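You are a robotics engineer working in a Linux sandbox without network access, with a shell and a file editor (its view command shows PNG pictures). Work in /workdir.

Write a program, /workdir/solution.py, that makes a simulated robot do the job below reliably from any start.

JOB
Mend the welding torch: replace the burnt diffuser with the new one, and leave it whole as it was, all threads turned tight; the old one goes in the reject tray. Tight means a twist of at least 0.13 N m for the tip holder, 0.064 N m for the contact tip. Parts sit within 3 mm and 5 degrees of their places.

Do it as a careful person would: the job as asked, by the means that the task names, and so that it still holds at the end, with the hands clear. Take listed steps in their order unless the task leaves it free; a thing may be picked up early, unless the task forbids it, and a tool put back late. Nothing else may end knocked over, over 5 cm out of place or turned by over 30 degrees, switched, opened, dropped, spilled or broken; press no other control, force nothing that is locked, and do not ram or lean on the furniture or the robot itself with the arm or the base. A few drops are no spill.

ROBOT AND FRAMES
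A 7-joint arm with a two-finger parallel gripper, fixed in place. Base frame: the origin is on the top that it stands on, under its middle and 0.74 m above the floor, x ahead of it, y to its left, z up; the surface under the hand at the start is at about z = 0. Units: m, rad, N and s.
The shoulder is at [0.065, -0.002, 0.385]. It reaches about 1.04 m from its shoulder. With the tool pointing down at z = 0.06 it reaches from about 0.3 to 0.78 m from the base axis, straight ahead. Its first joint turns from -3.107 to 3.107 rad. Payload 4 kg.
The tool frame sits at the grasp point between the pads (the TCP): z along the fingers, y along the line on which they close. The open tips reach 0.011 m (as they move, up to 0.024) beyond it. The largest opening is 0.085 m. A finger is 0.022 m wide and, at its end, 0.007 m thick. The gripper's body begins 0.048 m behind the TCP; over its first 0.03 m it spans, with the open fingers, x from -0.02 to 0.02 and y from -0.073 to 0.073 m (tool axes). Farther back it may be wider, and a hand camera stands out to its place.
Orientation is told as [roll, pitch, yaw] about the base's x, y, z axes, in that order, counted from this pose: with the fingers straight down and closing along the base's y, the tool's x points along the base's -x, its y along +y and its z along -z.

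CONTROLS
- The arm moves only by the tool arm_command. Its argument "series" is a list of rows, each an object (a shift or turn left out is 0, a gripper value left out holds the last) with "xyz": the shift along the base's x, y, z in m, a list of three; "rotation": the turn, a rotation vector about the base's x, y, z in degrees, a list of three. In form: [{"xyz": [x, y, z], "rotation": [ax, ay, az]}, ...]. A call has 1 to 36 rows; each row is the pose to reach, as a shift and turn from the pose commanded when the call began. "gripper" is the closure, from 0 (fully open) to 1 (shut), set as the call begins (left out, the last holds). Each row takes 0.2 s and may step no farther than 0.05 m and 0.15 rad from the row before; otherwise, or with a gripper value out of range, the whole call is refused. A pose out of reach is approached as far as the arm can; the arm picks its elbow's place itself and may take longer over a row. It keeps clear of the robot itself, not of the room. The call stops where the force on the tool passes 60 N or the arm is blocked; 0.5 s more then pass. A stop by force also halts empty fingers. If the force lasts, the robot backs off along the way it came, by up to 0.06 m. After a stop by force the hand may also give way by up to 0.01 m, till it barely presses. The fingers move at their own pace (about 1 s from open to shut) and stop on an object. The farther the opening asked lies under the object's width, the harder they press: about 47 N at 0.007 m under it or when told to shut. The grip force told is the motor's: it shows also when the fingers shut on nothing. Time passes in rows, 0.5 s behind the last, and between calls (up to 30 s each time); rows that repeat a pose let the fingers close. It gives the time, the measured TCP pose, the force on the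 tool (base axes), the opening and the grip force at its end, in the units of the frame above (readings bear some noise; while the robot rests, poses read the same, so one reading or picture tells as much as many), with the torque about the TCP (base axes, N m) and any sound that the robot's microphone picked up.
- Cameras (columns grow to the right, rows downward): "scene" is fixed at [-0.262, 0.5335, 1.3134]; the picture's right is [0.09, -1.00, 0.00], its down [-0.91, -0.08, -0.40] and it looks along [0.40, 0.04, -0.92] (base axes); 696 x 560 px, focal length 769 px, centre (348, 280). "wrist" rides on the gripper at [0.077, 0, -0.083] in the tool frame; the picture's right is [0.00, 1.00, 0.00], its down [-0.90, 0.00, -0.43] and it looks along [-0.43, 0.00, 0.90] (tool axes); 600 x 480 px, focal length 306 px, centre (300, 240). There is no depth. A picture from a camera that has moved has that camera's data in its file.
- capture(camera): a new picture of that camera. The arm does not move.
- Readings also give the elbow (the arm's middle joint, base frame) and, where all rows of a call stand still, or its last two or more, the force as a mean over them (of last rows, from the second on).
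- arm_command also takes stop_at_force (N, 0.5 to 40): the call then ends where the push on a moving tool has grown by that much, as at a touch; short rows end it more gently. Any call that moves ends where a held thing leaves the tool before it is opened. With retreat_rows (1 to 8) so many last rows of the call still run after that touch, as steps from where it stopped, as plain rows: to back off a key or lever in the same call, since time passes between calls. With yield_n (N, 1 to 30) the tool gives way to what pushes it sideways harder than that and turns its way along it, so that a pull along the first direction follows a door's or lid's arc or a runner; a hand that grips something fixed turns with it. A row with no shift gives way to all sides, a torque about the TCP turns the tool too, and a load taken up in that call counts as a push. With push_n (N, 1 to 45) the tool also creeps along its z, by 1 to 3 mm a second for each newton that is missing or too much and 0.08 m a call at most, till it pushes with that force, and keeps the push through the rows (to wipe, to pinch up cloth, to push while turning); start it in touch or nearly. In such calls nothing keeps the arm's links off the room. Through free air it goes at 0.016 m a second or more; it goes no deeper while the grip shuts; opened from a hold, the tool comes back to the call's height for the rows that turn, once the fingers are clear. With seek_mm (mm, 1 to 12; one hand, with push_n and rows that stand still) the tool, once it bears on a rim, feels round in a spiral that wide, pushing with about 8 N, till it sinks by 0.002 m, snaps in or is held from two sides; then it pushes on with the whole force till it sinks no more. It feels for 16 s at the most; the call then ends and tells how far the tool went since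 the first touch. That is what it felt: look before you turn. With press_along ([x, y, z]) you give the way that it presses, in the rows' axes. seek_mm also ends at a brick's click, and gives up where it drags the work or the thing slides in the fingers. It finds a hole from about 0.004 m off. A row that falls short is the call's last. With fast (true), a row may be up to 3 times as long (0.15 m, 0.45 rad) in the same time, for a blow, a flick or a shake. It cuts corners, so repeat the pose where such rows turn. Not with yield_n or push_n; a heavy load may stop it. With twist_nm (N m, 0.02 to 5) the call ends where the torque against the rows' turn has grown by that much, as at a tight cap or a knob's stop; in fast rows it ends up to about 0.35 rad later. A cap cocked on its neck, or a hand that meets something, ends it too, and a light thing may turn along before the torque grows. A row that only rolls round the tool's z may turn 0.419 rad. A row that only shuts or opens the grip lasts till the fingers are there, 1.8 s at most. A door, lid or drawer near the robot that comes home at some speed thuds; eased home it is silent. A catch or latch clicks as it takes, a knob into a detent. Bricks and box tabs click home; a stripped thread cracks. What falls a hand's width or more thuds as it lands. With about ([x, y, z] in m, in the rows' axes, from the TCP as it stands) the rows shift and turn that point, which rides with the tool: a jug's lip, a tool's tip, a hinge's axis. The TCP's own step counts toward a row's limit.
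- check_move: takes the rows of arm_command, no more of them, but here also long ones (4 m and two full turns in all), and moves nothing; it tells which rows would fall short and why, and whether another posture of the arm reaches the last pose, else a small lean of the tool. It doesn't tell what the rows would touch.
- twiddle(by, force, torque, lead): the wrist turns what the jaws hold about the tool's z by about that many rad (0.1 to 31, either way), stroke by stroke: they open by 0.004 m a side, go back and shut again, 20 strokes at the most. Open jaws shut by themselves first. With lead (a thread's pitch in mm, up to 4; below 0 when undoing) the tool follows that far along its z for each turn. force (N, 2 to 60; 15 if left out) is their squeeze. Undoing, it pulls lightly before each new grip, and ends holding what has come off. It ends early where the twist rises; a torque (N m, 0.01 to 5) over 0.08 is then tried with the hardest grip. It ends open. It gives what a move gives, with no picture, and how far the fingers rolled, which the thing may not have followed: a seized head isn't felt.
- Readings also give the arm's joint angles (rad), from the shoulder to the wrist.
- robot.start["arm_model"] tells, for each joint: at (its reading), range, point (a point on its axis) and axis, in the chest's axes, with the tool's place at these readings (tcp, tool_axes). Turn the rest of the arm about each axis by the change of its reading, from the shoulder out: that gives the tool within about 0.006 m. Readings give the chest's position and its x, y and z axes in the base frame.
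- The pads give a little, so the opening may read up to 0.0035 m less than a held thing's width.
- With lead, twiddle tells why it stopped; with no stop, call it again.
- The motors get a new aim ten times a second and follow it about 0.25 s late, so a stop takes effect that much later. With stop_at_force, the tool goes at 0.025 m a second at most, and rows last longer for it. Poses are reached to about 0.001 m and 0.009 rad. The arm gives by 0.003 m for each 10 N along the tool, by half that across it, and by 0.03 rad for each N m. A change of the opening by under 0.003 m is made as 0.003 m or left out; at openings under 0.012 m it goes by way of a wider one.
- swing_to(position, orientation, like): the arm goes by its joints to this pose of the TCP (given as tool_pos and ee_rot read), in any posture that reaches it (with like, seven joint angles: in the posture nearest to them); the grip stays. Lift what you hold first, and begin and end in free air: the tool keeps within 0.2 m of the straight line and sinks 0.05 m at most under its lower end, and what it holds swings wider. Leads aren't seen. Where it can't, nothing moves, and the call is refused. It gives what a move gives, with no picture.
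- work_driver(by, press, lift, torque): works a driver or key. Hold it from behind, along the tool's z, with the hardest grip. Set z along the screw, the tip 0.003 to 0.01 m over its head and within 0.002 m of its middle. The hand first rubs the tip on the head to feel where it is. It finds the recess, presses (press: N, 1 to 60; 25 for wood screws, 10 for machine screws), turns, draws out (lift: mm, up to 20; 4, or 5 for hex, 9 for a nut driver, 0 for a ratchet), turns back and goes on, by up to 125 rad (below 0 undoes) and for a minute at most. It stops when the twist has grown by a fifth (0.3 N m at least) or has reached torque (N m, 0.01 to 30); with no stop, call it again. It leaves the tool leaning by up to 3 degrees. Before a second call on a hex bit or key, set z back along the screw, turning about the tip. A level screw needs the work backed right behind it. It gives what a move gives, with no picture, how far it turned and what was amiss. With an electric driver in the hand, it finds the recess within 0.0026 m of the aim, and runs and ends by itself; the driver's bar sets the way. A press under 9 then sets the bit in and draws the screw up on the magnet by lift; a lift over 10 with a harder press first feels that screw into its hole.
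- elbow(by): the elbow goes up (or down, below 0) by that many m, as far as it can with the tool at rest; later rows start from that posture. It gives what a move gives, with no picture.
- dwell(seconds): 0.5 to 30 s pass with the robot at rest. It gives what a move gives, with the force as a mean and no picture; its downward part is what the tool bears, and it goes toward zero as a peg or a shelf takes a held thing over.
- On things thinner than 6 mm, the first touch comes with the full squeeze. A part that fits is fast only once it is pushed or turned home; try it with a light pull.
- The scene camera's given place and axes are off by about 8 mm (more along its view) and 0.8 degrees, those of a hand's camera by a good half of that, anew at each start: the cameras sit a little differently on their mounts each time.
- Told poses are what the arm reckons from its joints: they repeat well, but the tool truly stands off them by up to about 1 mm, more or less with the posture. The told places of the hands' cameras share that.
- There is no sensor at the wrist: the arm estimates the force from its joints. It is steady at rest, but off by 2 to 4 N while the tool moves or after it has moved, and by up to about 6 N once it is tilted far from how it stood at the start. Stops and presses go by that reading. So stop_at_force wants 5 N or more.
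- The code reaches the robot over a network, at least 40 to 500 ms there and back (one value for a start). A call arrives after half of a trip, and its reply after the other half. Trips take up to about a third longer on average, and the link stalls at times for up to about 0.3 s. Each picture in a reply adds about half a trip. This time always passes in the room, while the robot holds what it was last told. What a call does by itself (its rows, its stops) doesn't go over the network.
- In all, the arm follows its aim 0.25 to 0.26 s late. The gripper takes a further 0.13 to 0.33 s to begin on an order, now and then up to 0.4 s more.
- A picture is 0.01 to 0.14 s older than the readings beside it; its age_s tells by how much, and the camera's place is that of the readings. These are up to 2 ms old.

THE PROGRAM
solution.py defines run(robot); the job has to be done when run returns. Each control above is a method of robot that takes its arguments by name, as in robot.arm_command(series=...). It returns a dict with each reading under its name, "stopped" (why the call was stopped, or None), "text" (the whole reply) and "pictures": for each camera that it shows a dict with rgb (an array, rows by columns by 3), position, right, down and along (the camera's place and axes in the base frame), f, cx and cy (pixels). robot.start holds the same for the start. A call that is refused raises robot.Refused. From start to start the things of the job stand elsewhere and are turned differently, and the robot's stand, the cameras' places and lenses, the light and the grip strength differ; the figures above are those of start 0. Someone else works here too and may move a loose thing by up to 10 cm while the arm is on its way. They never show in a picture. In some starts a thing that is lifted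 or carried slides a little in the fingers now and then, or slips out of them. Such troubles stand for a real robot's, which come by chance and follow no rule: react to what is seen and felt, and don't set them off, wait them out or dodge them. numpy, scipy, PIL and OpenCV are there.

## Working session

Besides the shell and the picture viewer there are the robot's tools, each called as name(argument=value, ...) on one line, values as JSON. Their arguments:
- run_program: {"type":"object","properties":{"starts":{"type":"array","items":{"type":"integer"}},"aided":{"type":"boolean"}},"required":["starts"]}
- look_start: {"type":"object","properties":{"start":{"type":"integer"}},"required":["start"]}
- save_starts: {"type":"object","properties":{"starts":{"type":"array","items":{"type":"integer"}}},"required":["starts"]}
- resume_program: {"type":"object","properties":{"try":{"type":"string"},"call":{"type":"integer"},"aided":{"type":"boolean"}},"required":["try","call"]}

Start 0 reads:
t: 0.0
tool_pos: [0.172, 0.3348, 0.456]
ee_rot: [0.0, 0.0, 0.0]
force: [0.0, 0.0, 0.0]
ft_torque: [0.0, 0.0, 0.0]
grip_width: 0.0853
grasp_force: 0.1
joint angles: [1.21, 0.098, -0.04, 1.593, 0.003, 1.449, 1.894]
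elbow: [0.0797, 0.0361, 0.8039]
chest position: [-0.0001, -0.0, 0.3849]
chest axes: [[1.0, 0.0, 0.0], [0.0, 1.0, 0.0], [0.0, 0.0, 1.0]]
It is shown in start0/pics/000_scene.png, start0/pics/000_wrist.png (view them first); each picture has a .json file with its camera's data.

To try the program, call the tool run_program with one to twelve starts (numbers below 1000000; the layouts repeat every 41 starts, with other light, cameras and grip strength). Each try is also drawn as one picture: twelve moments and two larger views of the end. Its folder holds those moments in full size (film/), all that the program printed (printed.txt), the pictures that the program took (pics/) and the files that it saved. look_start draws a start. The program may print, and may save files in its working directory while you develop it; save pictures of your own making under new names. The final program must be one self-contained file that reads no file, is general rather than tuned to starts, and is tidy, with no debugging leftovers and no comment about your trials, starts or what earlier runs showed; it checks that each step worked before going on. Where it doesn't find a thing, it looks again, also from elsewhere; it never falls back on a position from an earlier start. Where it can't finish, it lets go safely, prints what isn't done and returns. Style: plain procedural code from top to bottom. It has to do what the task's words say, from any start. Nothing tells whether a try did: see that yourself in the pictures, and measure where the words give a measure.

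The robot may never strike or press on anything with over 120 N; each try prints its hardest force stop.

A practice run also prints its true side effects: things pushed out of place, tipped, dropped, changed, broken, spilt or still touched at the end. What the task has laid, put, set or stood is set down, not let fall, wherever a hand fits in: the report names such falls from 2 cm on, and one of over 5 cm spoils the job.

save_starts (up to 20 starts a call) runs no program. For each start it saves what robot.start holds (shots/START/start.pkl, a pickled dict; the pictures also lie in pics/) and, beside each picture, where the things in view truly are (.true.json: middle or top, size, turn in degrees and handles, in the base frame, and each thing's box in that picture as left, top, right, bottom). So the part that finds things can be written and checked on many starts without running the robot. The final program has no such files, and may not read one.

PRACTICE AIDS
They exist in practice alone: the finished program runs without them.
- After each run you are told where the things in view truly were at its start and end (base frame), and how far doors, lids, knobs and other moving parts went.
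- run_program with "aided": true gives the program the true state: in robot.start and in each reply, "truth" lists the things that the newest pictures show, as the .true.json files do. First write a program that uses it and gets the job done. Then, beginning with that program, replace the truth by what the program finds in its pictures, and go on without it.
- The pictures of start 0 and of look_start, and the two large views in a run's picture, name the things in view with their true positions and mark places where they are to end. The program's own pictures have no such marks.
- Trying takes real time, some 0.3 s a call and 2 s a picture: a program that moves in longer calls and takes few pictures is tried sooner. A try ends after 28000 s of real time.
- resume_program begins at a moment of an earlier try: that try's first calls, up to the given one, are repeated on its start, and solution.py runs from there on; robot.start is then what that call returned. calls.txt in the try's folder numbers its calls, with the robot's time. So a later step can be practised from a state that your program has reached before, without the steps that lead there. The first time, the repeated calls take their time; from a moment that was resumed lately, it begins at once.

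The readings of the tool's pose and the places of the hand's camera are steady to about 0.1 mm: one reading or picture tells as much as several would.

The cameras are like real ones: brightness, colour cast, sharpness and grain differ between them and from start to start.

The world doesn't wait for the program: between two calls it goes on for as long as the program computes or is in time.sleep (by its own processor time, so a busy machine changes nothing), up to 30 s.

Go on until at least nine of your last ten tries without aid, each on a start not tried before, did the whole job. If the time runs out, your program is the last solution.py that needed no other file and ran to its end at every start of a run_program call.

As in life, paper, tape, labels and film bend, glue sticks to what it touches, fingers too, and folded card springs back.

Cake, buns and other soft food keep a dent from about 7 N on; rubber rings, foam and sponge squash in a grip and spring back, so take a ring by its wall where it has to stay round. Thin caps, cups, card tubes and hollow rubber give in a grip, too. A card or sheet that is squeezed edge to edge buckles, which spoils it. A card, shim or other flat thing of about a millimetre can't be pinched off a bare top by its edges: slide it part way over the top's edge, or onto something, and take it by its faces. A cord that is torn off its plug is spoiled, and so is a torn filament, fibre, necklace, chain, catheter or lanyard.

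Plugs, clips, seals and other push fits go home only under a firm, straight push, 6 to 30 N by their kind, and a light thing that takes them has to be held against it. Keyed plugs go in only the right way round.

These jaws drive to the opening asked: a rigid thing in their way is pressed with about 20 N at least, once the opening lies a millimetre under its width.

```bash
cd /workdir; ls -laR . | head -50; cat start0/pics/*.json; nproc; free -g; python3 -V; pip list 2>/dev/null
```

```text
.:
total 16
drwxr-xr-x  4 agent agent 4096 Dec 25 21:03 .
drwxr-xr-x 22 root  root  4096 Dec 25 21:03 ..
drwxr-xr-x  2 agent agent 4096 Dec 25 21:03 pics
drwxr-xr-x  3 agent agent 4096 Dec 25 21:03 start0

./pics:
total 8
drwxr-xr-x 2 agent agent 4096 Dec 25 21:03 .
drwxr-xr-x 4 agent agent 4096 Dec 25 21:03 ..

./start0:
total 12
drwxr-xr-x 3 agent agent 4096 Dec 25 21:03 .
drwxr-xr-x 4 agent agent 4096 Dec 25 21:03 ..
drwxr-xr-x 2 agent agent 4096 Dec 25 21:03 pics

./start0/pics:
total 904
drwxr-xr-x 2 agent agent   4096 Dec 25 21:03 .
drwxr-xr-x 3 agent agent   4096 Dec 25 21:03 ..
-rw-r--r-- 1 agent agent    196 Jan  1  1970 000_scene.json
-rw-r--r-- 1 agent agent 546505 Jan  1  1970 000_scene.png
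-rw-r--r-- 1 agent agent    193 Jan  1  1970 000_wrist.json
-rw-r--r-- 1 agent agent 359862 Jan  1  1970 000_wrist.png
{"position": [-0.262, 0.5335, 1.3134], "right": [0.0898, -0.996, 0.0], "down": [-0.9142, -0.0824, -0.3968], "along": [0.3952, 0.0356, -0.9179], "f": 769.3, "cx": 348.0, "cy": 280.0, "age_s": 0.11}{"position": [0.0945, 0.3342, 0.5389], "right": [-0.0006, 1.0, 0.0006], "down": [0.9033, 0.0002, 0.429], "along": [0.429, 0.0008, -0.9033], "f": 305.8, "cx": 300.0, "cy": 240.0, "age_s": 0.099}2
               total        used        free      shared  buff/cache   available
Mem:               3           0           3           0           0           3
Swap:              0           0           0
Python 3.13.15
```

View /workdir/start0/pics/000_scene.png

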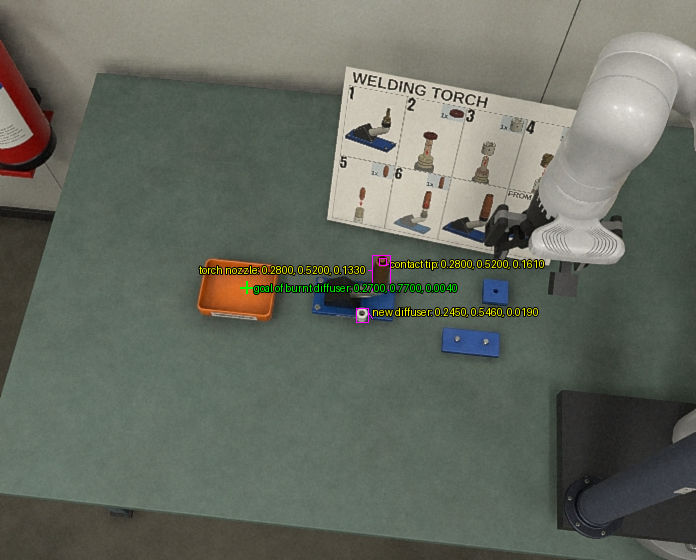

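View /workdir/start0/pics/000_wrist.png

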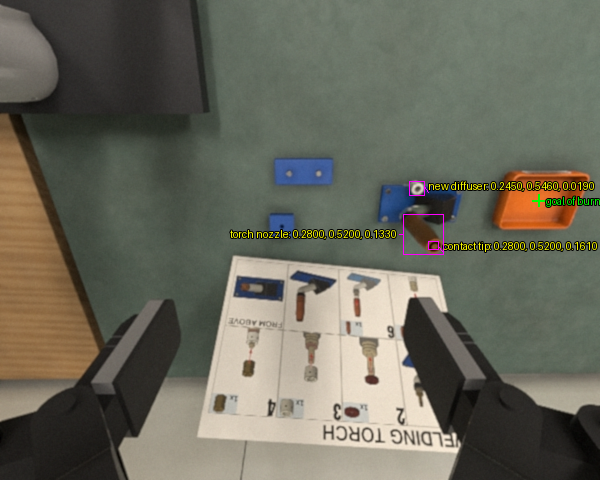

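save_starts(starts=[0,1,2,3,4,5,6,7,8,9,10,11,12,13,14,15,16,17,18,19])

```text
shots/0: start.pkl, pics/000_scene.true.json, pics/000_wrist.true.json
shots/1: start.pkl, pics/000_scene.true.json, pics/000_wrist.true.json
shots/2: start.pkl, pics/000_scene.true.json, pics/000_wrist.true.json
shots/3: start.pkl, pics/000_scene.true.json, pics/000_wrist.true.json
shots/4: start.pkl, pics/000_scene.true.json, pics/000_wrist.true.json
shots/5: start.pkl, pics/000_scene.true.json, pics/000_wrist.true.json
shots/6: start.pkl, pics/000_scene.true.json, pics/000_wrist.true.json
shots/7: start.pkl, pics/000_scene.true.json, pics/000_wrist.true.json
shots/8: start.pkl, pics/000_scene.true.json, pics/000_wrist.true.json
shots/9: start.pkl, pics/000_scene.true.json, pics/000_wrist.true.json
shots/10: start.pkl, pics/000_scene.true.json, pics/000_wrist.true.json
shots/11: start.pkl, pics/000_scene.true.json, pics/000_wrist.true.json
shots/12: start.pkl, pics/000_scene.true.json, pics/000_wrist.true.json
shots/13: start.pkl, pics/000_scene.true.json, pics/000_wrist.true.json
shots/14: start.pkl, pics/000_scene.true.json, pics/000_wrist.true.json
shots/15: start.pkl, pics/000_scene.true.json, pics/000_wrist.true.json
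shots/16: start.pkl, pics/000_scene.true.json, pics/000_wrist.true.json
shots/17: start.pkl, pics/000_scene.true.json, pics/000_wrist.true.json
shots/18: start.pkl, pics/000_scene.true.json, pics/000_wrist.true.json
shots/19: start.pkl, pics/000_scene.true.json, pics/000_wrist.true.json
```

look_start(start=1)

```text
t: 0.0
tool_pos: [0.3871, 0.1842, 0.3731]
ee_rot: [0.0, 0.0, 0.0]
force: [0.0, 0.0, 0.0]
ft_torque: [0.0, 0.0, 0.0]
grip_width: 0.0853
grasp_force: 0.0
joint angles: [-0.054, 0.271, -0.716, 1.728, 0.187, 1.213, 2.433]
elbow: [0.168, -0.0129, 0.7911]
chest position: [0.0001, -0.0, 0.3847]
chest axes: [[1.0, 0.0, 0.0], [0.0, 1.0, 0.0], [0.0, 0.0, 1.0]]
pictures: runs/002_start1/pics/000_scene.png, runs/002_start1/pics/000_wrist.png
```

```bash
cd /workdir; cat shots/0/pics/*.true.json; echo; ls shots/0/pics; python3 -c "
import pickle
d=pickle.load(open('shots/0/start.pkl','rb'))
for k,v in d.items():
    if k=='pictures':
        for c,p in v.items(): print(c,{a:(b if a!='rgb' else b.shape) for a,b in p.items()})
    else: print(k,v)
"; python3 -c "import cv2,scipy,numpy;print(cv2.__version__,scipy.__version__,numpy.__version__)"; python3 -c "import matplotlib"; python3 -c "import torch"; which gcc g++
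```

```text
{"time_s": 0.0, "things": [{"name": "new diffuser", "centre": [0.245, 0.546, 0.019], "size": [0.02, 0.02, 0.018], "yaw": 117.0, "tilt": 0, "foot_top_z": [0.01, 0.028], "box": [356, 308, 368, 322]}, {"name": "contact tip", "centre": [0.28, 0.52, 0.161], "size": [0.012, 0.012, 0.033], "yaw": -90.0, "tilt": 0, "foot_top_z": [0.144, 0.177], "box": [379, 258, 386, 265]}, {"name": "torch nozzle", "centre": [0.28, 0.52, 0.133], "size": [0.028, 0.028, 0.086], "yaw": -90.0, "tilt": 0, "foot_top_z": [0.09, 0.176], "box": [372, 255, 390, 290]}, {"name": "scrap", "top": [0.27, 0.77, 0.004], "size": [0.124, 0.094], "yaw": -90.0}]}{"time_s": 0.0, "things": [{"name": "new diffuser", "centre": [0.245, 0.546, 0.019], "size": [0.02, 0.02, 0.018], "yaw": 117.0, "tilt": 0, "foot_top_z": [0.01, 0.028], "box": [409, 181, 424, 195]}, {"name": "contact tip", "centre": [0.28, 0.52, 0.161], "size": [0.012, 0.012, 0.033], "yaw": -90.0, "tilt": 0, "foot_top_z": [0.144, 0.177], "box": [428, 241, 438, 249]}, {"name": "torch nozzle", "centre": [0.28, 0.52, 0.133], "size": [0.028, 0.028, 0.086], "yaw": -90.0, "tilt": 0, "foot_top_z": [0.09, 0.176], "box": [403, 214, 443, 254]}, {"name": "scrap", "top": [0.27, 0.77, 0.004], "size": [0.124, 0.094], "yaw": -90.0}]}
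000_scene.json
000_scene.png
000_scene.true.json
000_wrist.json
000_wrist.png
000_wrist.true.json
stopped None
text t: 0.0
tool_pos: [0.172, 0.3348, 0.456]
ee_rot: [0.0, 0.0, 0.0]
force: [0.0, 0.0, 0.0]
ft_torque: [0.0, 0.0, 0.0]
grip_width: 0.0853
grasp_force: 0.1
joint angles: [1.21, 0.098, -0.04, 1.593, 0.003, 1.449, 1.894]
elbow: [0.0797, 0.0361, 0.8039]
chest position: [-0.0001, -0.0, 0.3849]
chest axes: [[1.0, 0.0, 0.0], [0.0, 1.0, 0.0], [0.0, 0.0, 1.0]]
t 0.0
tool_pos [0.172, 0.3348, 0.456]
ee_rot [0.0, 0.0, 0.0]
force [0.0, 0.0, 0.0]
ft_torque [0.0, 0.0, 0.0]
grip_width 0.0853
grasp_force 0.1
joint angles [1.21, 0.098, -0.04, 1.593, 0.003, 1.449, 1.894]
elbow [0.0797, 0.0361, 0.8039]
chest position [-0.0001, -0.0, 0.3849]
chest axes [[1.0, 0.0, 0.0], [0.0, 1.0, 0.0], [0.0, 0.0, 1.0]]
scene {'position': array([-0.262 ,  0.5335,  1.3134]), 'right': array([ 0.0898, -0.996 ,  0.    ]), 'down': array([-0.9142, -0.0824, -0.3968]), 'along': array([ 0.3952,  0.0356, -0.9179]), 'f': 769.3, 'cx': 348.0, 'cy': 280.0, 'age_s': 0.11, 'rgb': (560, 696, 3)}
wrist {'position': array([0.0945, 0.3342, 0.5389]), 'right': array([-6.e-04,  1.e+00,  6.e-04]), 'down': array([9.033e-01, 2.000e-04, 4.290e-01]), 'along': array([ 4.290e-01,  8.000e-04, -9.033e-01]), 'f': 305.8, 'cx': 300.0, 'cy': 240.0, 'age_s': 0.099, 'rgb': (480, 600, 3)}
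arm_model {'at': [1.20899, 0.09791, -0.03979, 1.59401, 0.00384, 1.44915, 1.89298], 'range': [[-3.05433, 3.05433], [-2.19911, 2.19911], [-3.05433, 3.05433], [0.03491, 2.53073], [-3.05433, 3.05433], [-2.04204, 2.04204], [-3.05433, 3.05433]], 'point': [[0.06, 0.0, -0.1283], [0.065, -0.0019, 0.0], [0.0783, 0.0151, 0.2094], [0.0795, 0.0363, 0.4188], [0.1389, 0.2347, 0.3937], [0.1719, 0.3345, 0.3809], [0.1718, 0.3346, 0.2134]], 'axis': [[0.0, 0.0, 1.0], [-0.9353, 0.3539, 0.0], [-0.0346, -0.0915, -0.9952], [-0.9486, 0.3166, 0.0039], [-0.3138, -0.9418, 0.1208], [-0.9487, 0.3161, 0.0], [-0.0002, -0.0006, 1.0]], 'slides': [False, False, False, False, False, False, False], 'tcp': [0.1718, 0.3347, 0.0714], 'tool_axes': [[-1.0, -0.0005, -0.0002], [-0.0005, 1.0, 0.0006], [0.0002, 0.0006, -1.0]]}
4.12.0 1.16.1 2.3.5Traceback (most recent call last):
  File "<string>", line 1, in <module>
    import matplotlib
ModuleNotFoundError: No module named 'matplotlib'
Traceback (most recent call last):
  File "<string>", line 1, in <module>
    import torch
ModuleNotFoundError: No module named 'torch'
which: no gcc in (/usr/local/sbin:/usr/local/bin:/usr/sbin:/usr/bin:/sbin:/bin)
which: no g++ in (/usr/local/sbin:/usr/local/bin:/usr/sbin:/usr/bin:/sbin:/bin)
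```

View /workdir/runs/002_start1/pics/000_scene.png

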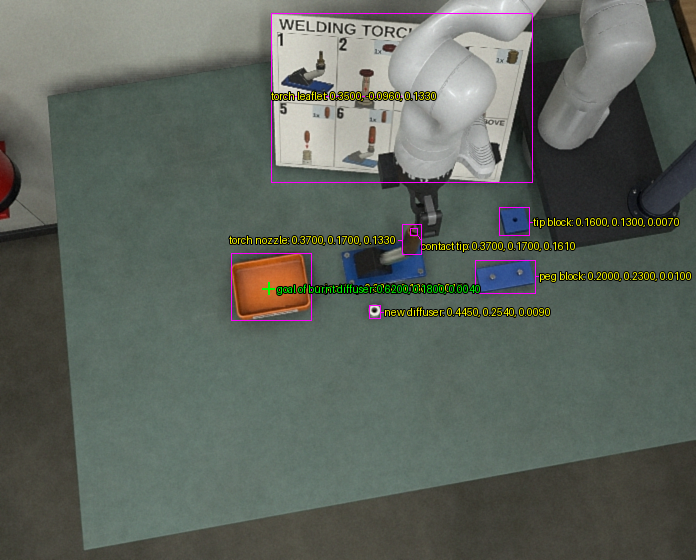

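View /workdir/runs/002_start1/pics/000_wrist.png

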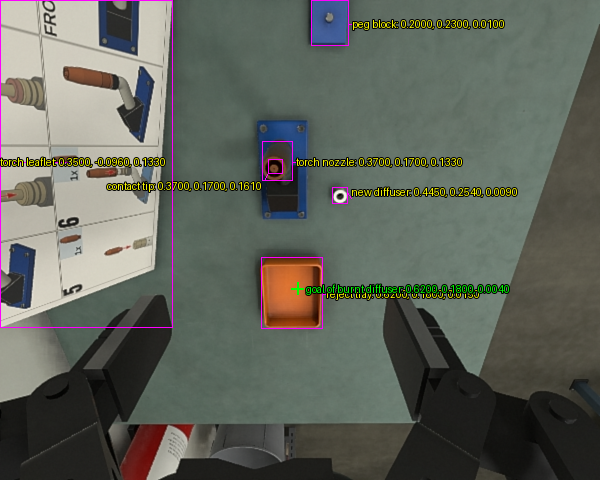

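save_starts(starts=[20,21,22,23,24,25,26,27,28,29,30,31,32,33,34,35,36,37,38,39])

```text
shots/20: start.pkl, pics/000_scene.true.json, pics/000_wrist.true.json
shots/21: start.pkl, pics/000_scene.true.json, pics/000_wrist.true.json
shots/22: start.pkl, pics/000_scene.true.json, pics/000_wrist.true.json
shots/23: start.pkl, pics/000_scene.true.json, pics/000_wrist.true.json
shots/24: start.pkl, pics/000_scene.true.json, pics/000_wrist.true.json
shots/25: start.pkl, pics/000_scene.true.json, pics/000_wrist.true.json
shots/26: start.pkl, pics/000_scene.true.json, pics/000_wrist.true.json
shots/27: start.pkl, pics/000_scene.true.json, pics/000_wrist.true.json
shots/28: start.pkl, pics/000_scene.true.json, pics/000_wrist.true.json
shots/29: start.pkl, pics/000_scene.true.json, pics/000_wrist.true.json
shots/30: start.pkl, pics/000_scene.true.json, pics/000_wrist.true.json
shots/31: start.pkl, pics/000_scene.true.json, pics/000_wrist.true.json
shots/32: start.pkl, pics/000_scene.true.json, pics/000_wrist.true.json
shots/33: start.pkl, pics/000_scene.true.json, pics/000_wrist.true.json
shots/34: start.pkl, pics/000_scene.true.json, pics/000_wrist.true.json
shots/35: start.pkl, pics/000_scene.true.json, pics/000_wrist.true.json
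shots/36: start.pkl, pics/000_scene.true.json, pics/000_wrist.true.json
shots/37: start.pkl, pics/000_scene.true.json, pics/000_wrist.true.json
shots/38: start.pkl, pics/000_scene.true.json, pics/000_wrist.true.json
shots/39: start.pkl, pics/000_scene.true.json, pics/000_wrist.true.json
```

save_starts(starts=[40,41,42,43,44,45,46,47,48,49,50,51,52,53,54,55,56,57,58,59])

```text
shots/40: start.pkl, pics/000_scene.true.json, pics/000_wrist.true.json
shots/41: start.pkl, pics/000_scene.true.json, pics/000_wrist.true.json
shots/42: start.pkl, pics/000_scene.true.json, pics/000_wrist.true.json
shots/43: start.pkl, pics/000_scene.true.json, pics/000_wrist.true.json
shots/44: start.pkl, pics/000_scene.true.json, pics/000_wrist.true.json
shots/45: start.pkl, pics/000_scene.true.json, pics/000_wrist.true.json
shots/46: start.pkl, pics/000_scene.true.json, pics/000_wrist.true.json
shots/47: start.pkl, pics/000_scene.true.json, pics/000_wrist.true.json
shots/48: start.pkl, pics/000_scene.true.json, pics/000_wrist.true.json
shots/49: start.pkl, pics/000_scene.true.json, pics/000_wrist.true.json
shots/50: start.pkl, pics/000_scene.true.json, pics/000_wrist.true.json
shots/51: start.pkl, pics/000_scene.true.json, pics/000_wrist.true.json
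shots/52: start.pkl, pics/000_scene.true.json, pics/000_wrist.true.json
shots/53: start.pkl, pics/000_scene.true.json, pics/000_wrist.true.json
shots/54: start.pkl, pics/000_scene.true.json, pics/000_wrist.true.json
shots/55: start.pkl, pics/000_scene.true.json, pics/000_wrist.true.json
shots/56: start.pkl, pics/000_scene.true.json, pics/000_wrist.true.json
shots/57: start.pkl, pics/000_scene.true.json, pics/000_wrist.true.json
shots/58: start.pkl, pics/000_scene.true.json, pics/000_wrist.true.json
shots/59: start.pkl, pics/000_scene.true.json, pics/000_wrist.true.json
```

```bash
cd /workdir; cat > survey.py <<'E'
import pickle,json,numpy as np,cv2
for s in range(60):
    d=pickle.load(open(f'shots/{s}/start.pkl','rb'))
    th={}
    for c in ('scene','wrist'):
        for t in json.load(open(f'shots/{s}/pics/000_{c}.true.json'))['things']:
            th[t['name']]=t
    print(s,'tool',d['tool_pos'],d['ee_rot'],'cam',d['pictures']['scene']['position'],d['pictures']['scene']['f'],d['pictures']['wrist']['f'])
    print('    ',' | '.join(f"{n[:9]} {t.get('centre',t.get('top'))} y{t['yaw']:.0f}" for n,t in th.items() if n not in('contact tip','scrap')))
    if s==1:
        for t in th.values(): print(t)
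E
python3 survey.py
```

```text
0 tool [0.172, 0.3348, 0.456] [0.0, 0.0, 0.0] cam [-0.262   0.5335  1.3134] 769.3 305.8
     new diffu [0.245, 0.546, 0.019] y117 | torch noz [0.28, 0.52, 0.133] y-90
1 tool [0.3871, 0.1842, 0.3731] [0.0, 0.0, 0.0] cam [0.5383 0.5482 1.3356] 769.3 305.8
     new diffu [0.445, 0.254, 0.009] y-137 | torch noz [0.37, 0.17, 0.133] y180 | torch lea [0.35, -0.096, 0.133] y165 | peg block [0.2, 0.23, 0.01] y180 | reject tr [0.62, 0.18, 0.015] y180 | tip block [0.16, 0.13, 0.007] y180
{'name': 'new diffuser', 'centre': [0.445, 0.254, 0.009], 'size': [0.02, 0.02, 0.018], 'yaw': -137.0, 'tilt': 0, 'foot_top_z': [0.0, 0.018], 'box': [332, 187, 347, 203]}
{'name': 'contact tip', 'centre': [0.37, 0.17, 0.161], 'size': [0.012, 0.012, 0.033], 'yaw': -180.0, 'tilt': 0, 'foot_top_z': [0.144, 0.177], 'box': [268, 159, 282, 173]}
{'name': 'torch nozzle', 'centre': [0.37, 0.17, 0.133], 'size': [0.028, 0.028, 0.086], 'yaw': 180.0, 'tilt': 0, 'foot_top_z': [0.09, 0.176], 'box': [262, 141, 292, 180]}
{'name': 'scrap', 'top': [0.62, 0.18, 0.004], 'size': [0.124, 0.094], 'yaw': 180.0}
{'name': 'torch leaflet', 'centre': [0.35, -0.096, 0.133], 'size': [0.42, 0.193, 0.265], 'yaw': 165.0, 'tilt': 0, 'foot_top_z': [0.0, 0.265], 'box': [0, 0, 172, 327]}
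{'name': 'peg block', 'centre': [0.2, 0.23, 0.01], 'size': [0.1, 0.044, 0.02], 'yaw': 180.0, 'tilt': 0, 'foot_top_z': [0.0, 0.02], 'box': [311, 0, 348, 45]}
{'name': 'reject tray', 'centre': [0.62, 0.18, 0.015], 'size': [0.13, 0.1, 0.03], 'yaw': 180.0, 'tilt': 0, 'foot_top_z': [0.0, 0.03], 'box': [261, 257, 322, 328]}
{'name': 'tip block', 'centre': [0.16, 0.13, 0.007], 'size': [0.044, 0.044, 0.014], 'yaw': 180.0, 'tilt': 0, 'foot_top_z': [0.0, 0.014]}
2 tool [0.4864, -0.2288, 0.3551] [0.0, 0.0, 0.0] cam [0.8516 0.4498 1.3244] 769.3 305.8
     new diffu [0.474, 0.162, 0.009] y-159 | torch noz [0.52, 0.07, 0.133] y180 | torch lea [0.609, -0.139, 0.133] y166
3 tool [0.4791, -0.1509, 0.4552] [0.0, 0.0, 0.002] cam [0.3722 0.2948 0.9955] 673.0 305.8
     new diffu [0.402, 0.148, 0.009] y143 | torch noz [0.47, 0.07, 0.133] y180 | torch lea [0.572, -0.182, 0.133] y-176
4 tool [0.4523, -0.0814, 0.4208] [0.0, 0.0, 0.0] cam [0.501  0.5216 0.9969] 769.3 305.8
     new diffu [0.625, 0.104, 0.009] y-105 | torch noz [0.52, 0.22, 0.133] y180 | torch lea [0.441, -0.058, 0.133] y-169
5 tool [0.5418, -0.0375, 0.353] [-0.002, 0.0, 0.002] cam [0.4559 0.3553 1.0135] 769.3 305.8
     new diffu [0.642, 0.044, 0.009] y164 | torch noz [0.52, 0.12, 0.133] y180 | torch lea [0.529, -0.128, 0.133] y-172 | tip block [0.31, 0.08, 0.007] y180 | reject tr [0.77, 0.13, 0.015] y180
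6 tool [0.2609, 0.3786, 0.3822] [0.0, 0.0, 0.0] cam [0.5353 0.5775 1.0067] 620.9 305.8
     new diffu [0.431, 0.334, 0.009] y176 | torch noz [0.37, 0.12, 0.133] y180 | peg block [0.2, 0.18, 0.01] y180
7 tool [0.5131, 0.1785, 0.451] [0.0, 0.0, 0.0] cam [0.7011 0.4218 1.0031] 742.2 305.8
     new diffu [0.439, 0.15, 0.009] y-63 | torch noz [0.52, 0.17, 0.133] y180
8 tool [0.4111, 0.1973, 0.3893] [0.002, 0.0, 0.002] cam [0.7554 0.4469 1.0151] 602.0 305.8
     new diffu [0.619, 0.288, 0.009] y-97 | torch noz [0.52, 0.12, 0.133] y180 | peg block [0.35, 0.18, 0.01] y180 | tip block [0.31, 0.08, 0.007] y180
9 tool [0.5167, 0.1681, 0.4274] [0.0, 0.0, 0.0] cam [0.3198 0.4195 0.9733] 765.2 305.8
     new diffu [0.499, 0.031, 0.009] y60 | torch noz [0.47, 0.12, 0.133] y180 | torch lea [0.439, -0.105, 0.133] y177
10 tool [0.0815, 0.3669, 0.4495] [-0.004, 0.0, 0.002] cam [-0.1305  1.091   0.6526] 616.0 305.8
     new diffu [0.343, 0.269, 0.009] y-78 | torch noz [0.28, 0.42, 0.133] y-90
11 tool [0.4563, 0.2951, 0.3919] [0.0, 0.0, 0.0] cam [0.008  0.5372 0.8919] 693.5 305.8
     new diffu [0.242, 0.281, 0.009] y142 | torch noz [0.37, 0.12, 0.133] y180 | reject tr [0.62, 0.13, 0.015] y180
12 tool [0.4111, 0.3311, 0.4444] [0.002, 0.0, -0.002] cam [0.6504 0.4108 1.0026] 769.3 305.8
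     new diffu [0.531, 0.094, 0.019] y111 | torch noz [0.52, 0.12, 0.133] y180
13 tool [0.2927, 0.3965, 0.3576] [0.002, -0.002, -0.003] cam [0.685  0.5287 0.9779] 757.0 305.8
     new diffu [0.477, 0.235, 0.009] y84 | torch noz [0.52, 0.17, 0.133] y180 | peg block [0.35, 0.23, 0.01] y180 | tip block [0.31, 0.13, 0.007] y180
14 tool [0.3148, 0.3352, 0.4292] [0.0, 0.0, 0.0] cam [0.5328 0.4371 1.0204] 596.6 305.8
     new diffu [0.342, 0.331, 0.009] y91 | torch noz [0.47, 0.22, 0.133] y180 | peg block [0.3, 0.28, 0.01] y180
15 tool [0.3754, 0.2884, 0.4473] [0.0, 0.002, 0.0] cam [0.119  0.5572 0.8923] 769.3 305.8
     new diffu [0.374, 0.234, 0.009] y-72 | torch noz [0.42, 0.17, 0.133] y180
16 tool [0.5206, 0.1549, 0.4251] [0.0, 0.0, 0.0] cam [1.2193 0.9179 0.889 ] 769.3 305.8
     new diffu [0.432, 0.148, 0.009] y-64 | torch noz [0.52, 0.12, 0.133] y180
17 tool [0.391, 0.2425, 0.4545] [0.0, 0.0, 0.0] cam [0.6384 0.5244 0.9691] 743.8 305.8
     new diffu [0.34, 0.226, 0.009] y-30 | torch noz [0.47, 0.22, 0.133] y180
18 tool [0.4523, -0.0717, 0.4614] [0.0, 0.0, 0.0] cam [-0.0233  0.8029  1.0277] 769.3 305.8
     new diffu [0.558, 0.145, 0.009] y-116 | torch noz [0.47, 0.22, 0.133] y180 | torch lea [0.527, -0.065, 0.133] y167
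19 tool [0.5088, 0.0979, 0.373] [0.002, 0.0, -0.002] cam [-0.0825  0.5026  1.0904] 769.3 305.8
     new diffu [0.424, -0.023, 0.009] y-5 | tip holde [0.42, 0.07, 0.14] y-180 | torch noz [0.42, 0.07, 0.133] y180 | reject tr [0.67, 0.08, 0.015] y180 | torch lea [0.543, -0.244, 0.133] y-176
20 tool [0.5435, -0.0087, 0.3611] [0.0, 0.0, 0.0] cam [-0.0625  0.6106  0.7416] 724.4 305.8
     new diffu [0.315, 0.394, 0.009] y-136 | torch noz [0.37, 0.27, 0.133] y180 | torch lea [0.42, 0.056, 0.133] y176
21 tool [0.4609, 0.2881, 0.3762] [0.002, 0.0, 0.0] cam [0.7111 0.5344 0.937 ] 710.0 305.8
     new diffu [0.516, 0.115, 0.01] y2 | torch noz [0.47, 0.17, 0.133] y180 | peg block [0.3, 0.23, 0.01] y180 | torch lea [0.571, -0.04, 0.133] y180 | tip block [0.26, 0.13, 0.007] y180
22 tool [0.2688, 0.3729, 0.3704] [0.0, 0.0, 0.0] cam [0.5297 0.6658 0.9972] 683.8 305.8
     new diffu [0.434, 0.379, 0.009] y35 | torch noz [0.42, 0.22, 0.133] y180 | peg block [0.25, 0.28, 0.01] y180 | tip block [0.21, 0.18, 0.007] y180
23 tool [0.5258, 0.1375, 0.429] [0.0, 0.0, 0.0] cam [0.4456 0.5355 0.981 ] 674.5 305.8
     new diffu [0.32, 0.25, 0.009] y1 | tip holde [0.42, 0.12, 0.14] y-180 | torch noz [0.42, 0.12, 0.133] y180 | torch lea [0.537, -0.087, 0.133] y176 | reject tr [0.67, 0.13, 0.015] y180
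24 tool [0.4323, 0.3295, 0.3714] [0.002, 0.0, 0.0] cam [-0.0419  0.5448  0.9645] 684.5 305.8
     new diffu [0.289, 0.374, 0.009] y-105 | torch noz [0.28, 0.52, 0.133] y-90 | torch lea [0.553, 0.539, 0.133] y-107 | tip block [0.32, 0.31, 0.007] y-90 | peg block [0.22, 0.35, 0.01] y-90
25 tool [0.1127, 0.4458, 0.4316] [0.002, 0.0, 0.0] cam [-0.1226  0.5148  1.1104] 711.1 305.8
     new diffu [0.011, 0.631, 0.009] y-122 | torch noz [0.18, 0.52, 0.133] y-90 | peg block [0.12, 0.35, 0.01] y-90
26 tool [0.5343, 0.2485, 0.3785] [0.0, 0.0, 0.0] cam [0.8306 0.4819 0.9432] 729.5 305.8
     new diffu [0.428, 0.151, 0.009] y4 | torch noz [0.52, 0.22, 0.133] y180 | torch lea [0.603, -0.04, 0.133] y176 | peg block [0.35, 0.28, 0.01] y180 | tip block [0.31, 0.18, 0.007] y180 | reject tr [0.77, 0.23, 0.015] y180
27 tool [0.5418, -0.0428, 0.3743] [0.0, -0.002, 0.0] cam [-0.013   0.5474  0.8788] 618.5 305.8
     new diffu [0.256, 0.345, 0.009] y-50 | torch noz [0.52, 0.22, 0.133] y180 | torch lea [0.57, -0.054, 0.133] y-172
28 tool [0.5245, 0.1422, 0.4056] [0.0, 0.0, 0.0] cam [0.7288 0.5224 0.9717] 736.2 305.8
     new diffu [0.554, 0.132, 0.009] y-53 | torch noz [0.47, 0.22, 0.133] y180 | torch lea [0.551, -0.043, 0.133] y-176
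29 tool [0.5156, 0.1718, 0.4233] [0.0, 0.0, 0.0] cam [0.4807 0.6197 1.3717] 769.3 305.8
     new diffu [0.48, 0.318, 0.009] y-143 | tip holde [0.42, 0.22, 0.14] y-180 | torch noz [0.42, 0.22, 0.133] y180 | torch lea [0.504, -0.062, 0.133] y-168 | reject tr [0.67, 0.23, 0.015] y180
30 tool [0.2568, 0.3803, 0.4338] [0.002, 0.0, -0.005] cam [0.5025 0.4579 1.057 ] 714.0 305.8
     new diffu [0.428, 0.264, 0.009] y-78 | torch noz [0.42, 0.17, 0.133] y180
31 tool [0.4827, 0.2498, 0.3822] [0.0, -0.002, 0.0] cam [-0.01    0.5351  0.7512] 769.3 305.8
     new diffu [0.306, 0.121, 0.009] y63 | torch noz [0.52, 0.22, 0.133] y180 | peg block [0.35, 0.28, 0.01] y180 | tip block [0.31, 0.18, 0.007] y180 | torch lea [0.639, -0.049, 0.133] y-173
32 tool [0.5214, 0.1542, 0.4032] [0.001, 0.0, 0.0] cam [0.371  0.5264 1.0375] 769.3 305.8
     new diffu [0.668, 0.283, 0.009] y139 | torch noz [0.52, 0.12, 0.133] y180 | torch lea [0.432, -0.105, 0.133] y177 | peg block [0.35, 0.18, 0.01] y180
33 tool [0.4696, 0.002, 0.4305] [0.0, -0.002, -0.002] cam [0.5766 0.5116 1.0789] 689.2 305.8
     new diffu [0.281, 0.373, 0.009] y-21 | torch noz [0.42, 0.12, 0.133] y180 | torch lea [0.445, -0.122, 0.133] y-165
34 tool [0.4594, 0.0254, 0.4541] [0.0, 0.0, 0.0] cam [ 1.0041 -0.3724  0.8822] 668.1 305.8
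     new diffu [0.452, -0.237, 0.019] y-79 | torch noz [0.417, -0.247, 0.133] y135
35 tool [0.5187, 0.1604, 0.4366] [-0.002, 0.002, 0.0] cam [0.4631 0.4822 1.0334] 717.6 305.8
     new diffu [0.236, 0.366, 0.009] y154 | torch noz [0.42, 0.22, 0.133] y180 | torch lea [0.494, -0.018, 0.133] y-179
36 tool [0.4186, -0.0418, 0.444] [0.0, -0.001, 0.001] cam [0.0714 0.7301 0.7635] 649.0 305.8
     new diffu [0.319, 0.361, 0.009] y-88 | torch noz [0.52, 0.22, 0.133] y180 | torch lea [0.64, -0.054, 0.133] y168
37 tool [0.4848, 0.246, 0.4126] [0.0, 0.0, 0.0] cam [0.2723 0.358  1.0275] 629.7 305.8
     new diffu [0.298, 0.194, 0.009] y140 | torch noz [0.52, 0.07, 0.133] y180 | peg block [0.35, 0.13, 0.01] y180
38 tool [0.5421, -0.0414, 0.3647] [-0.002, 0.0, 0.0] cam [0.1667 0.451  0.8173] 769.3 305.8
     new diffu [0.337, -0.031, 0.009] y86 | torch noz [0.47, 0.07, 0.133] y180 | torch lea [0.561, -0.239, 0.133] y-178 | reject tr [0.72, 0.08, 0.015] y180
39 tool [0.3161, 0.3337, 0.4323] [0.0, -0.002, 0.0] cam [0.494  0.4799 1.0117] 579.2 305.8
     new diffu [0.311, 0.335, 0.019] y135 | torch noz [0.52, 0.22, 0.133] y180 | peg block [0.358, 0.324, 0.01] y172
40 tool [0.3037, 0.3454, 0.3958] [0.0, 0.0, 0.0] cam [0.9549 0.6582 0.8949] 709.6 305.8
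     new diffu [0.464, 0.398, 0.009] y-94 | torch noz [0.52, 0.22, 0.133] y180 | peg block [0.35, 0.28, 0.01] y180 | tip block [0.31, 0.18, 0.007] y180
41 tool [-0.0266, 0.3756, 0.418] [0.002, 0.0, 0.002] cam [0.0075 0.5568 1.0461] 769.3 305.8
     new diffu [0.245, 0.546, 0.019] y117 | torch noz [0.28, 0.52, 0.133] y-90
42 tool [0.3298, 0.338, 0.3904] [-0.002, 0.0, 0.002] cam [0.7333 0.3491 0.9749] 668.1 305.8
     new diffu [0.445, 0.254, 0.009] y-137 | torch noz [0.37, 0.17, 0.133] y180 | peg block [0.2, 0.23, 0.01] y180
43 tool [0.4187, 0.3462, 0.3984] [0.0, 0.0, 0.0] cam [0.8342 0.3244 0.978 ] 659.7 305.8
     new diffu [0.474, 0.162, 0.009] y-159 | torch noz [0.52, 0.07, 0.133] y180
44 tool [0.4599, -0.0064, 0.4035] [0.002, 0.0, 0.0] cam [0.3657 0.3168 0.9845] 664.7 305.8
     new diffu [0.402, 0.148, 0.009] y143 | torch noz [0.47, 0.07, 0.133] y180 | torch lea [0.572, -0.182, 0.133] y-176 | tip block [0.26, 0.03, 0.007] y180
45 tool [0.4081, 0.1092, 0.3957] [0.002, 0.0, 0.0] cam [0.9243 0.6324 0.8996] 685.6 305.8
     new diffu [0.625, 0.104, 0.009] y-105 | torch noz [0.52, 0.22, 0.133] y180 | torch lea [0.441, -0.058, 0.133] y-169 | tip block [0.31, 0.18, 0.007] y180 | peg block [0.35, 0.28, 0.01] y180
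46 tool [0.4374, 0.1635, 0.3554] [0.0, 0.0, 0.0] cam [0.6709 0.5462 1.3328] 769.3 305.8
     new diffu [0.642, 0.044, 0.009] y164 | torch noz [0.52, 0.12, 0.133] y180 | peg block [0.35, 0.18, 0.01] y180 | tip block [0.31, 0.08, 0.007] y180 | torch lea [0.529, -0.128, 0.133] y-172
47 tool [0.4434, 0.1552, 0.3712] [0.0, -0.002, -0.002] cam [0.3286 0.4373 1.0451] 621.6 305.8
     new diffu [0.431, 0.334, 0.009] y176 | tip holde [0.37, 0.12, 0.14] y-180 | torch noz [0.37, 0.12, 0.133] y180 | torch lea [0.498, -0.128, 0.133] y-176 | reject tr [0.62, 0.13, 0.015] y180 | peg block [0.2, 0.18, 0.01] y180
48 tool [0.31, 0.3407, 0.3543] [0.002, -0.002, 0.0] cam [0.4183 0.4035 0.9901] 760.6 305.8
     new diffu [0.439, 0.15, 0.009] y-63 | torch noz [0.52, 0.17, 0.133] y180 | peg block [0.35, 0.23, 0.01] y180 | tip block [0.31, 0.13, 0.007] y180
49 tool [0.3274, 0.3226, 0.3932] [0.0, 0.0, 0.0] cam [0.7684 0.4615 1.0204] 671.5 305.8
     new diffu [0.619, 0.288, 0.009] y-97 | torch noz [0.52, 0.12, 0.133] y180 | peg block [0.35, 0.18, 0.01] y180
50 tool [0.2563, 0.3816, 0.4445] [0.0, 0.0, 0.0] cam [0.4389 0.415  1.0288] 769.3 305.8
     new diffu [0.499, 0.031, 0.009] y60 | torch noz [0.47, 0.12, 0.133] y180
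51 tool [0.4422, 0.3162, 0.3644] [0.0, -0.002, 0.002] cam [0.0529 0.2277 1.0246] 729.9 305.8
     new diffu [0.343, 0.269, 0.009] y-78 | torch noz [0.28, 0.42, 0.133] y-90 | torch lea [0.543, 0.343, 0.133] y-85 | tip block [0.32, 0.21, 0.007] y-90 | peg block [0.22, 0.25, 0.01] y-90
52 tool [0.44, 0.1331, 0.3929] [0.0, 0.0, 0.0] cam [0.418  0.4498 1.0542] 731.2 305.8
     new diffu [0.242, 0.281, 0.009] y142 | tip holde [0.37, 0.12, 0.14] y-180 | torch noz [0.37, 0.12, 0.133] y180 | torch lea [0.378, -0.104, 0.133] y179 | reject tr [0.62, 0.13, 0.015] y180
53 tool [0.4531, -0.0767, 0.4301] [0.0, 0.0, 0.0] cam [1.1359 0.4817 0.6819] 580.0 305.8
     new diffu [0.531, 0.094, 0.019] y111 | torch noz [0.52, 0.12, 0.133] y180 | torch lea [0.469, -0.082, 0.133] y175
54 tool [0.5289, -0.1273, 0.369] [0.0, 0.0, 0.0] cam [0.5293 0.4885 0.9664] 766.0 305.8
     new diffu [0.477, 0.235, 0.009] y84 | torch noz [0.52, 0.17, 0.133] y180 | torch lea [0.576, -0.038, 0.133] y-170
55 tool [0.5208, 0.0484, 0.4016] [0.0, 0.0, 0.002] cam [0.5961 0.4379 1.0233] 640.8 305.8
     new diffu [0.342, 0.331, 0.009] y91 | torch noz [0.47, 0.22, 0.133] y180 | torch lea [0.466, -0.058, 0.133] y166
56 tool [0.4976, 0.1382, 0.446] [0.0, 0.0, 0.0] cam [0.4627 0.4848 1.0152] 769.3 305.8
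     new diffu [0.374, 0.234, 0.009] y-72 | tip holde [0.42, 0.17, 0.14] y-180 | torch noz [0.42, 0.17, 0.133] y180 | torch lea [0.397, -0.036, 0.133] y177
57 tool [0.5173, 0.1661, 0.4312] [0.0, 0.0, 0.0] cam [-0.1044  0.4241  1.1853] 769.3 305.8
     new diffu [0.432, 0.148, 0.009] y-64 | torch noz [0.52, 0.12, 0.133] y180
58 tool [0.4814, 0.1215, 0.3526] [0.0, -0.004, 0.0] cam [0.3517 0.4741 0.9667] 668.7 305.8
     new diffu [0.34, 0.226, 0.009] y-30 | torch noz [0.47, 0.22, 0.133] y180 | torch lea [0.595, 0.014, 0.133] y-170 | tip block [0.26, 0.18, 0.007] y180 | peg block [0.3, 0.28, 0.01] y180 | reject tr [0.72, 0.23, 0.015] y180
59 tool [0.5144, 0.1751, 0.4468] [0.0, 0.0, 0.0] cam [0.6241 0.4314 0.9761] 733.8 305.8
     new diffu [0.558, 0.145, 0.009] y-116 | tip holde [0.47, 0.22, 0.14] y-180 | torch noz [0.47, 0.22, 0.133] y180 | torch lea [0.527, -0.065, 0.133] y167
```

```bash
cd /workdir; mkdir -p v; cat > sheet.py <<'E'
import pickle,numpy as np,cv2,sys
def load(s): return pickle.load(open(f'shots/{s}/start.pkl','rb'))
for k in range(4):
    ims=[]
    for s in range(k*12,k*12+12):
        im=load(s)['pictures']['scene']['rgb'][:,:,::-1].copy()
        im=cv2.resize(im,(464,373),interpolation=cv2.INTER_AREA)
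        cv2.putText(im,str(s),(5,25),0,0.9,(0,255,255),2)
        ims.append(im)
    cv2.imwrite(f'v/scenes{k}.png',np.vstack([np.hstack(ims[i*4:i*4+4]) for i in range(3)]))
E
python3 sheet.py; grep -h -o '{"name": "tip holder[^}]*}' shots/19/pics/*.true.json
```

```text
{"name": "tip holder", "centre": [0.42, 0.07, 0.14], "size": [0.017, 0.02, 0.022], "yaw": -180.0, "tilt": 0, "foot_top_z": [0.129, 0.151]}
{"name": "tip holder", "centre": [0.42, 0.07, 0.14], "size": [0.017, 0.02, 0.022], "yaw": -180.0, "tilt": 0, "foot_top_z": [0.129, 0.151], "box": [262, 67, 281, 88]}
```

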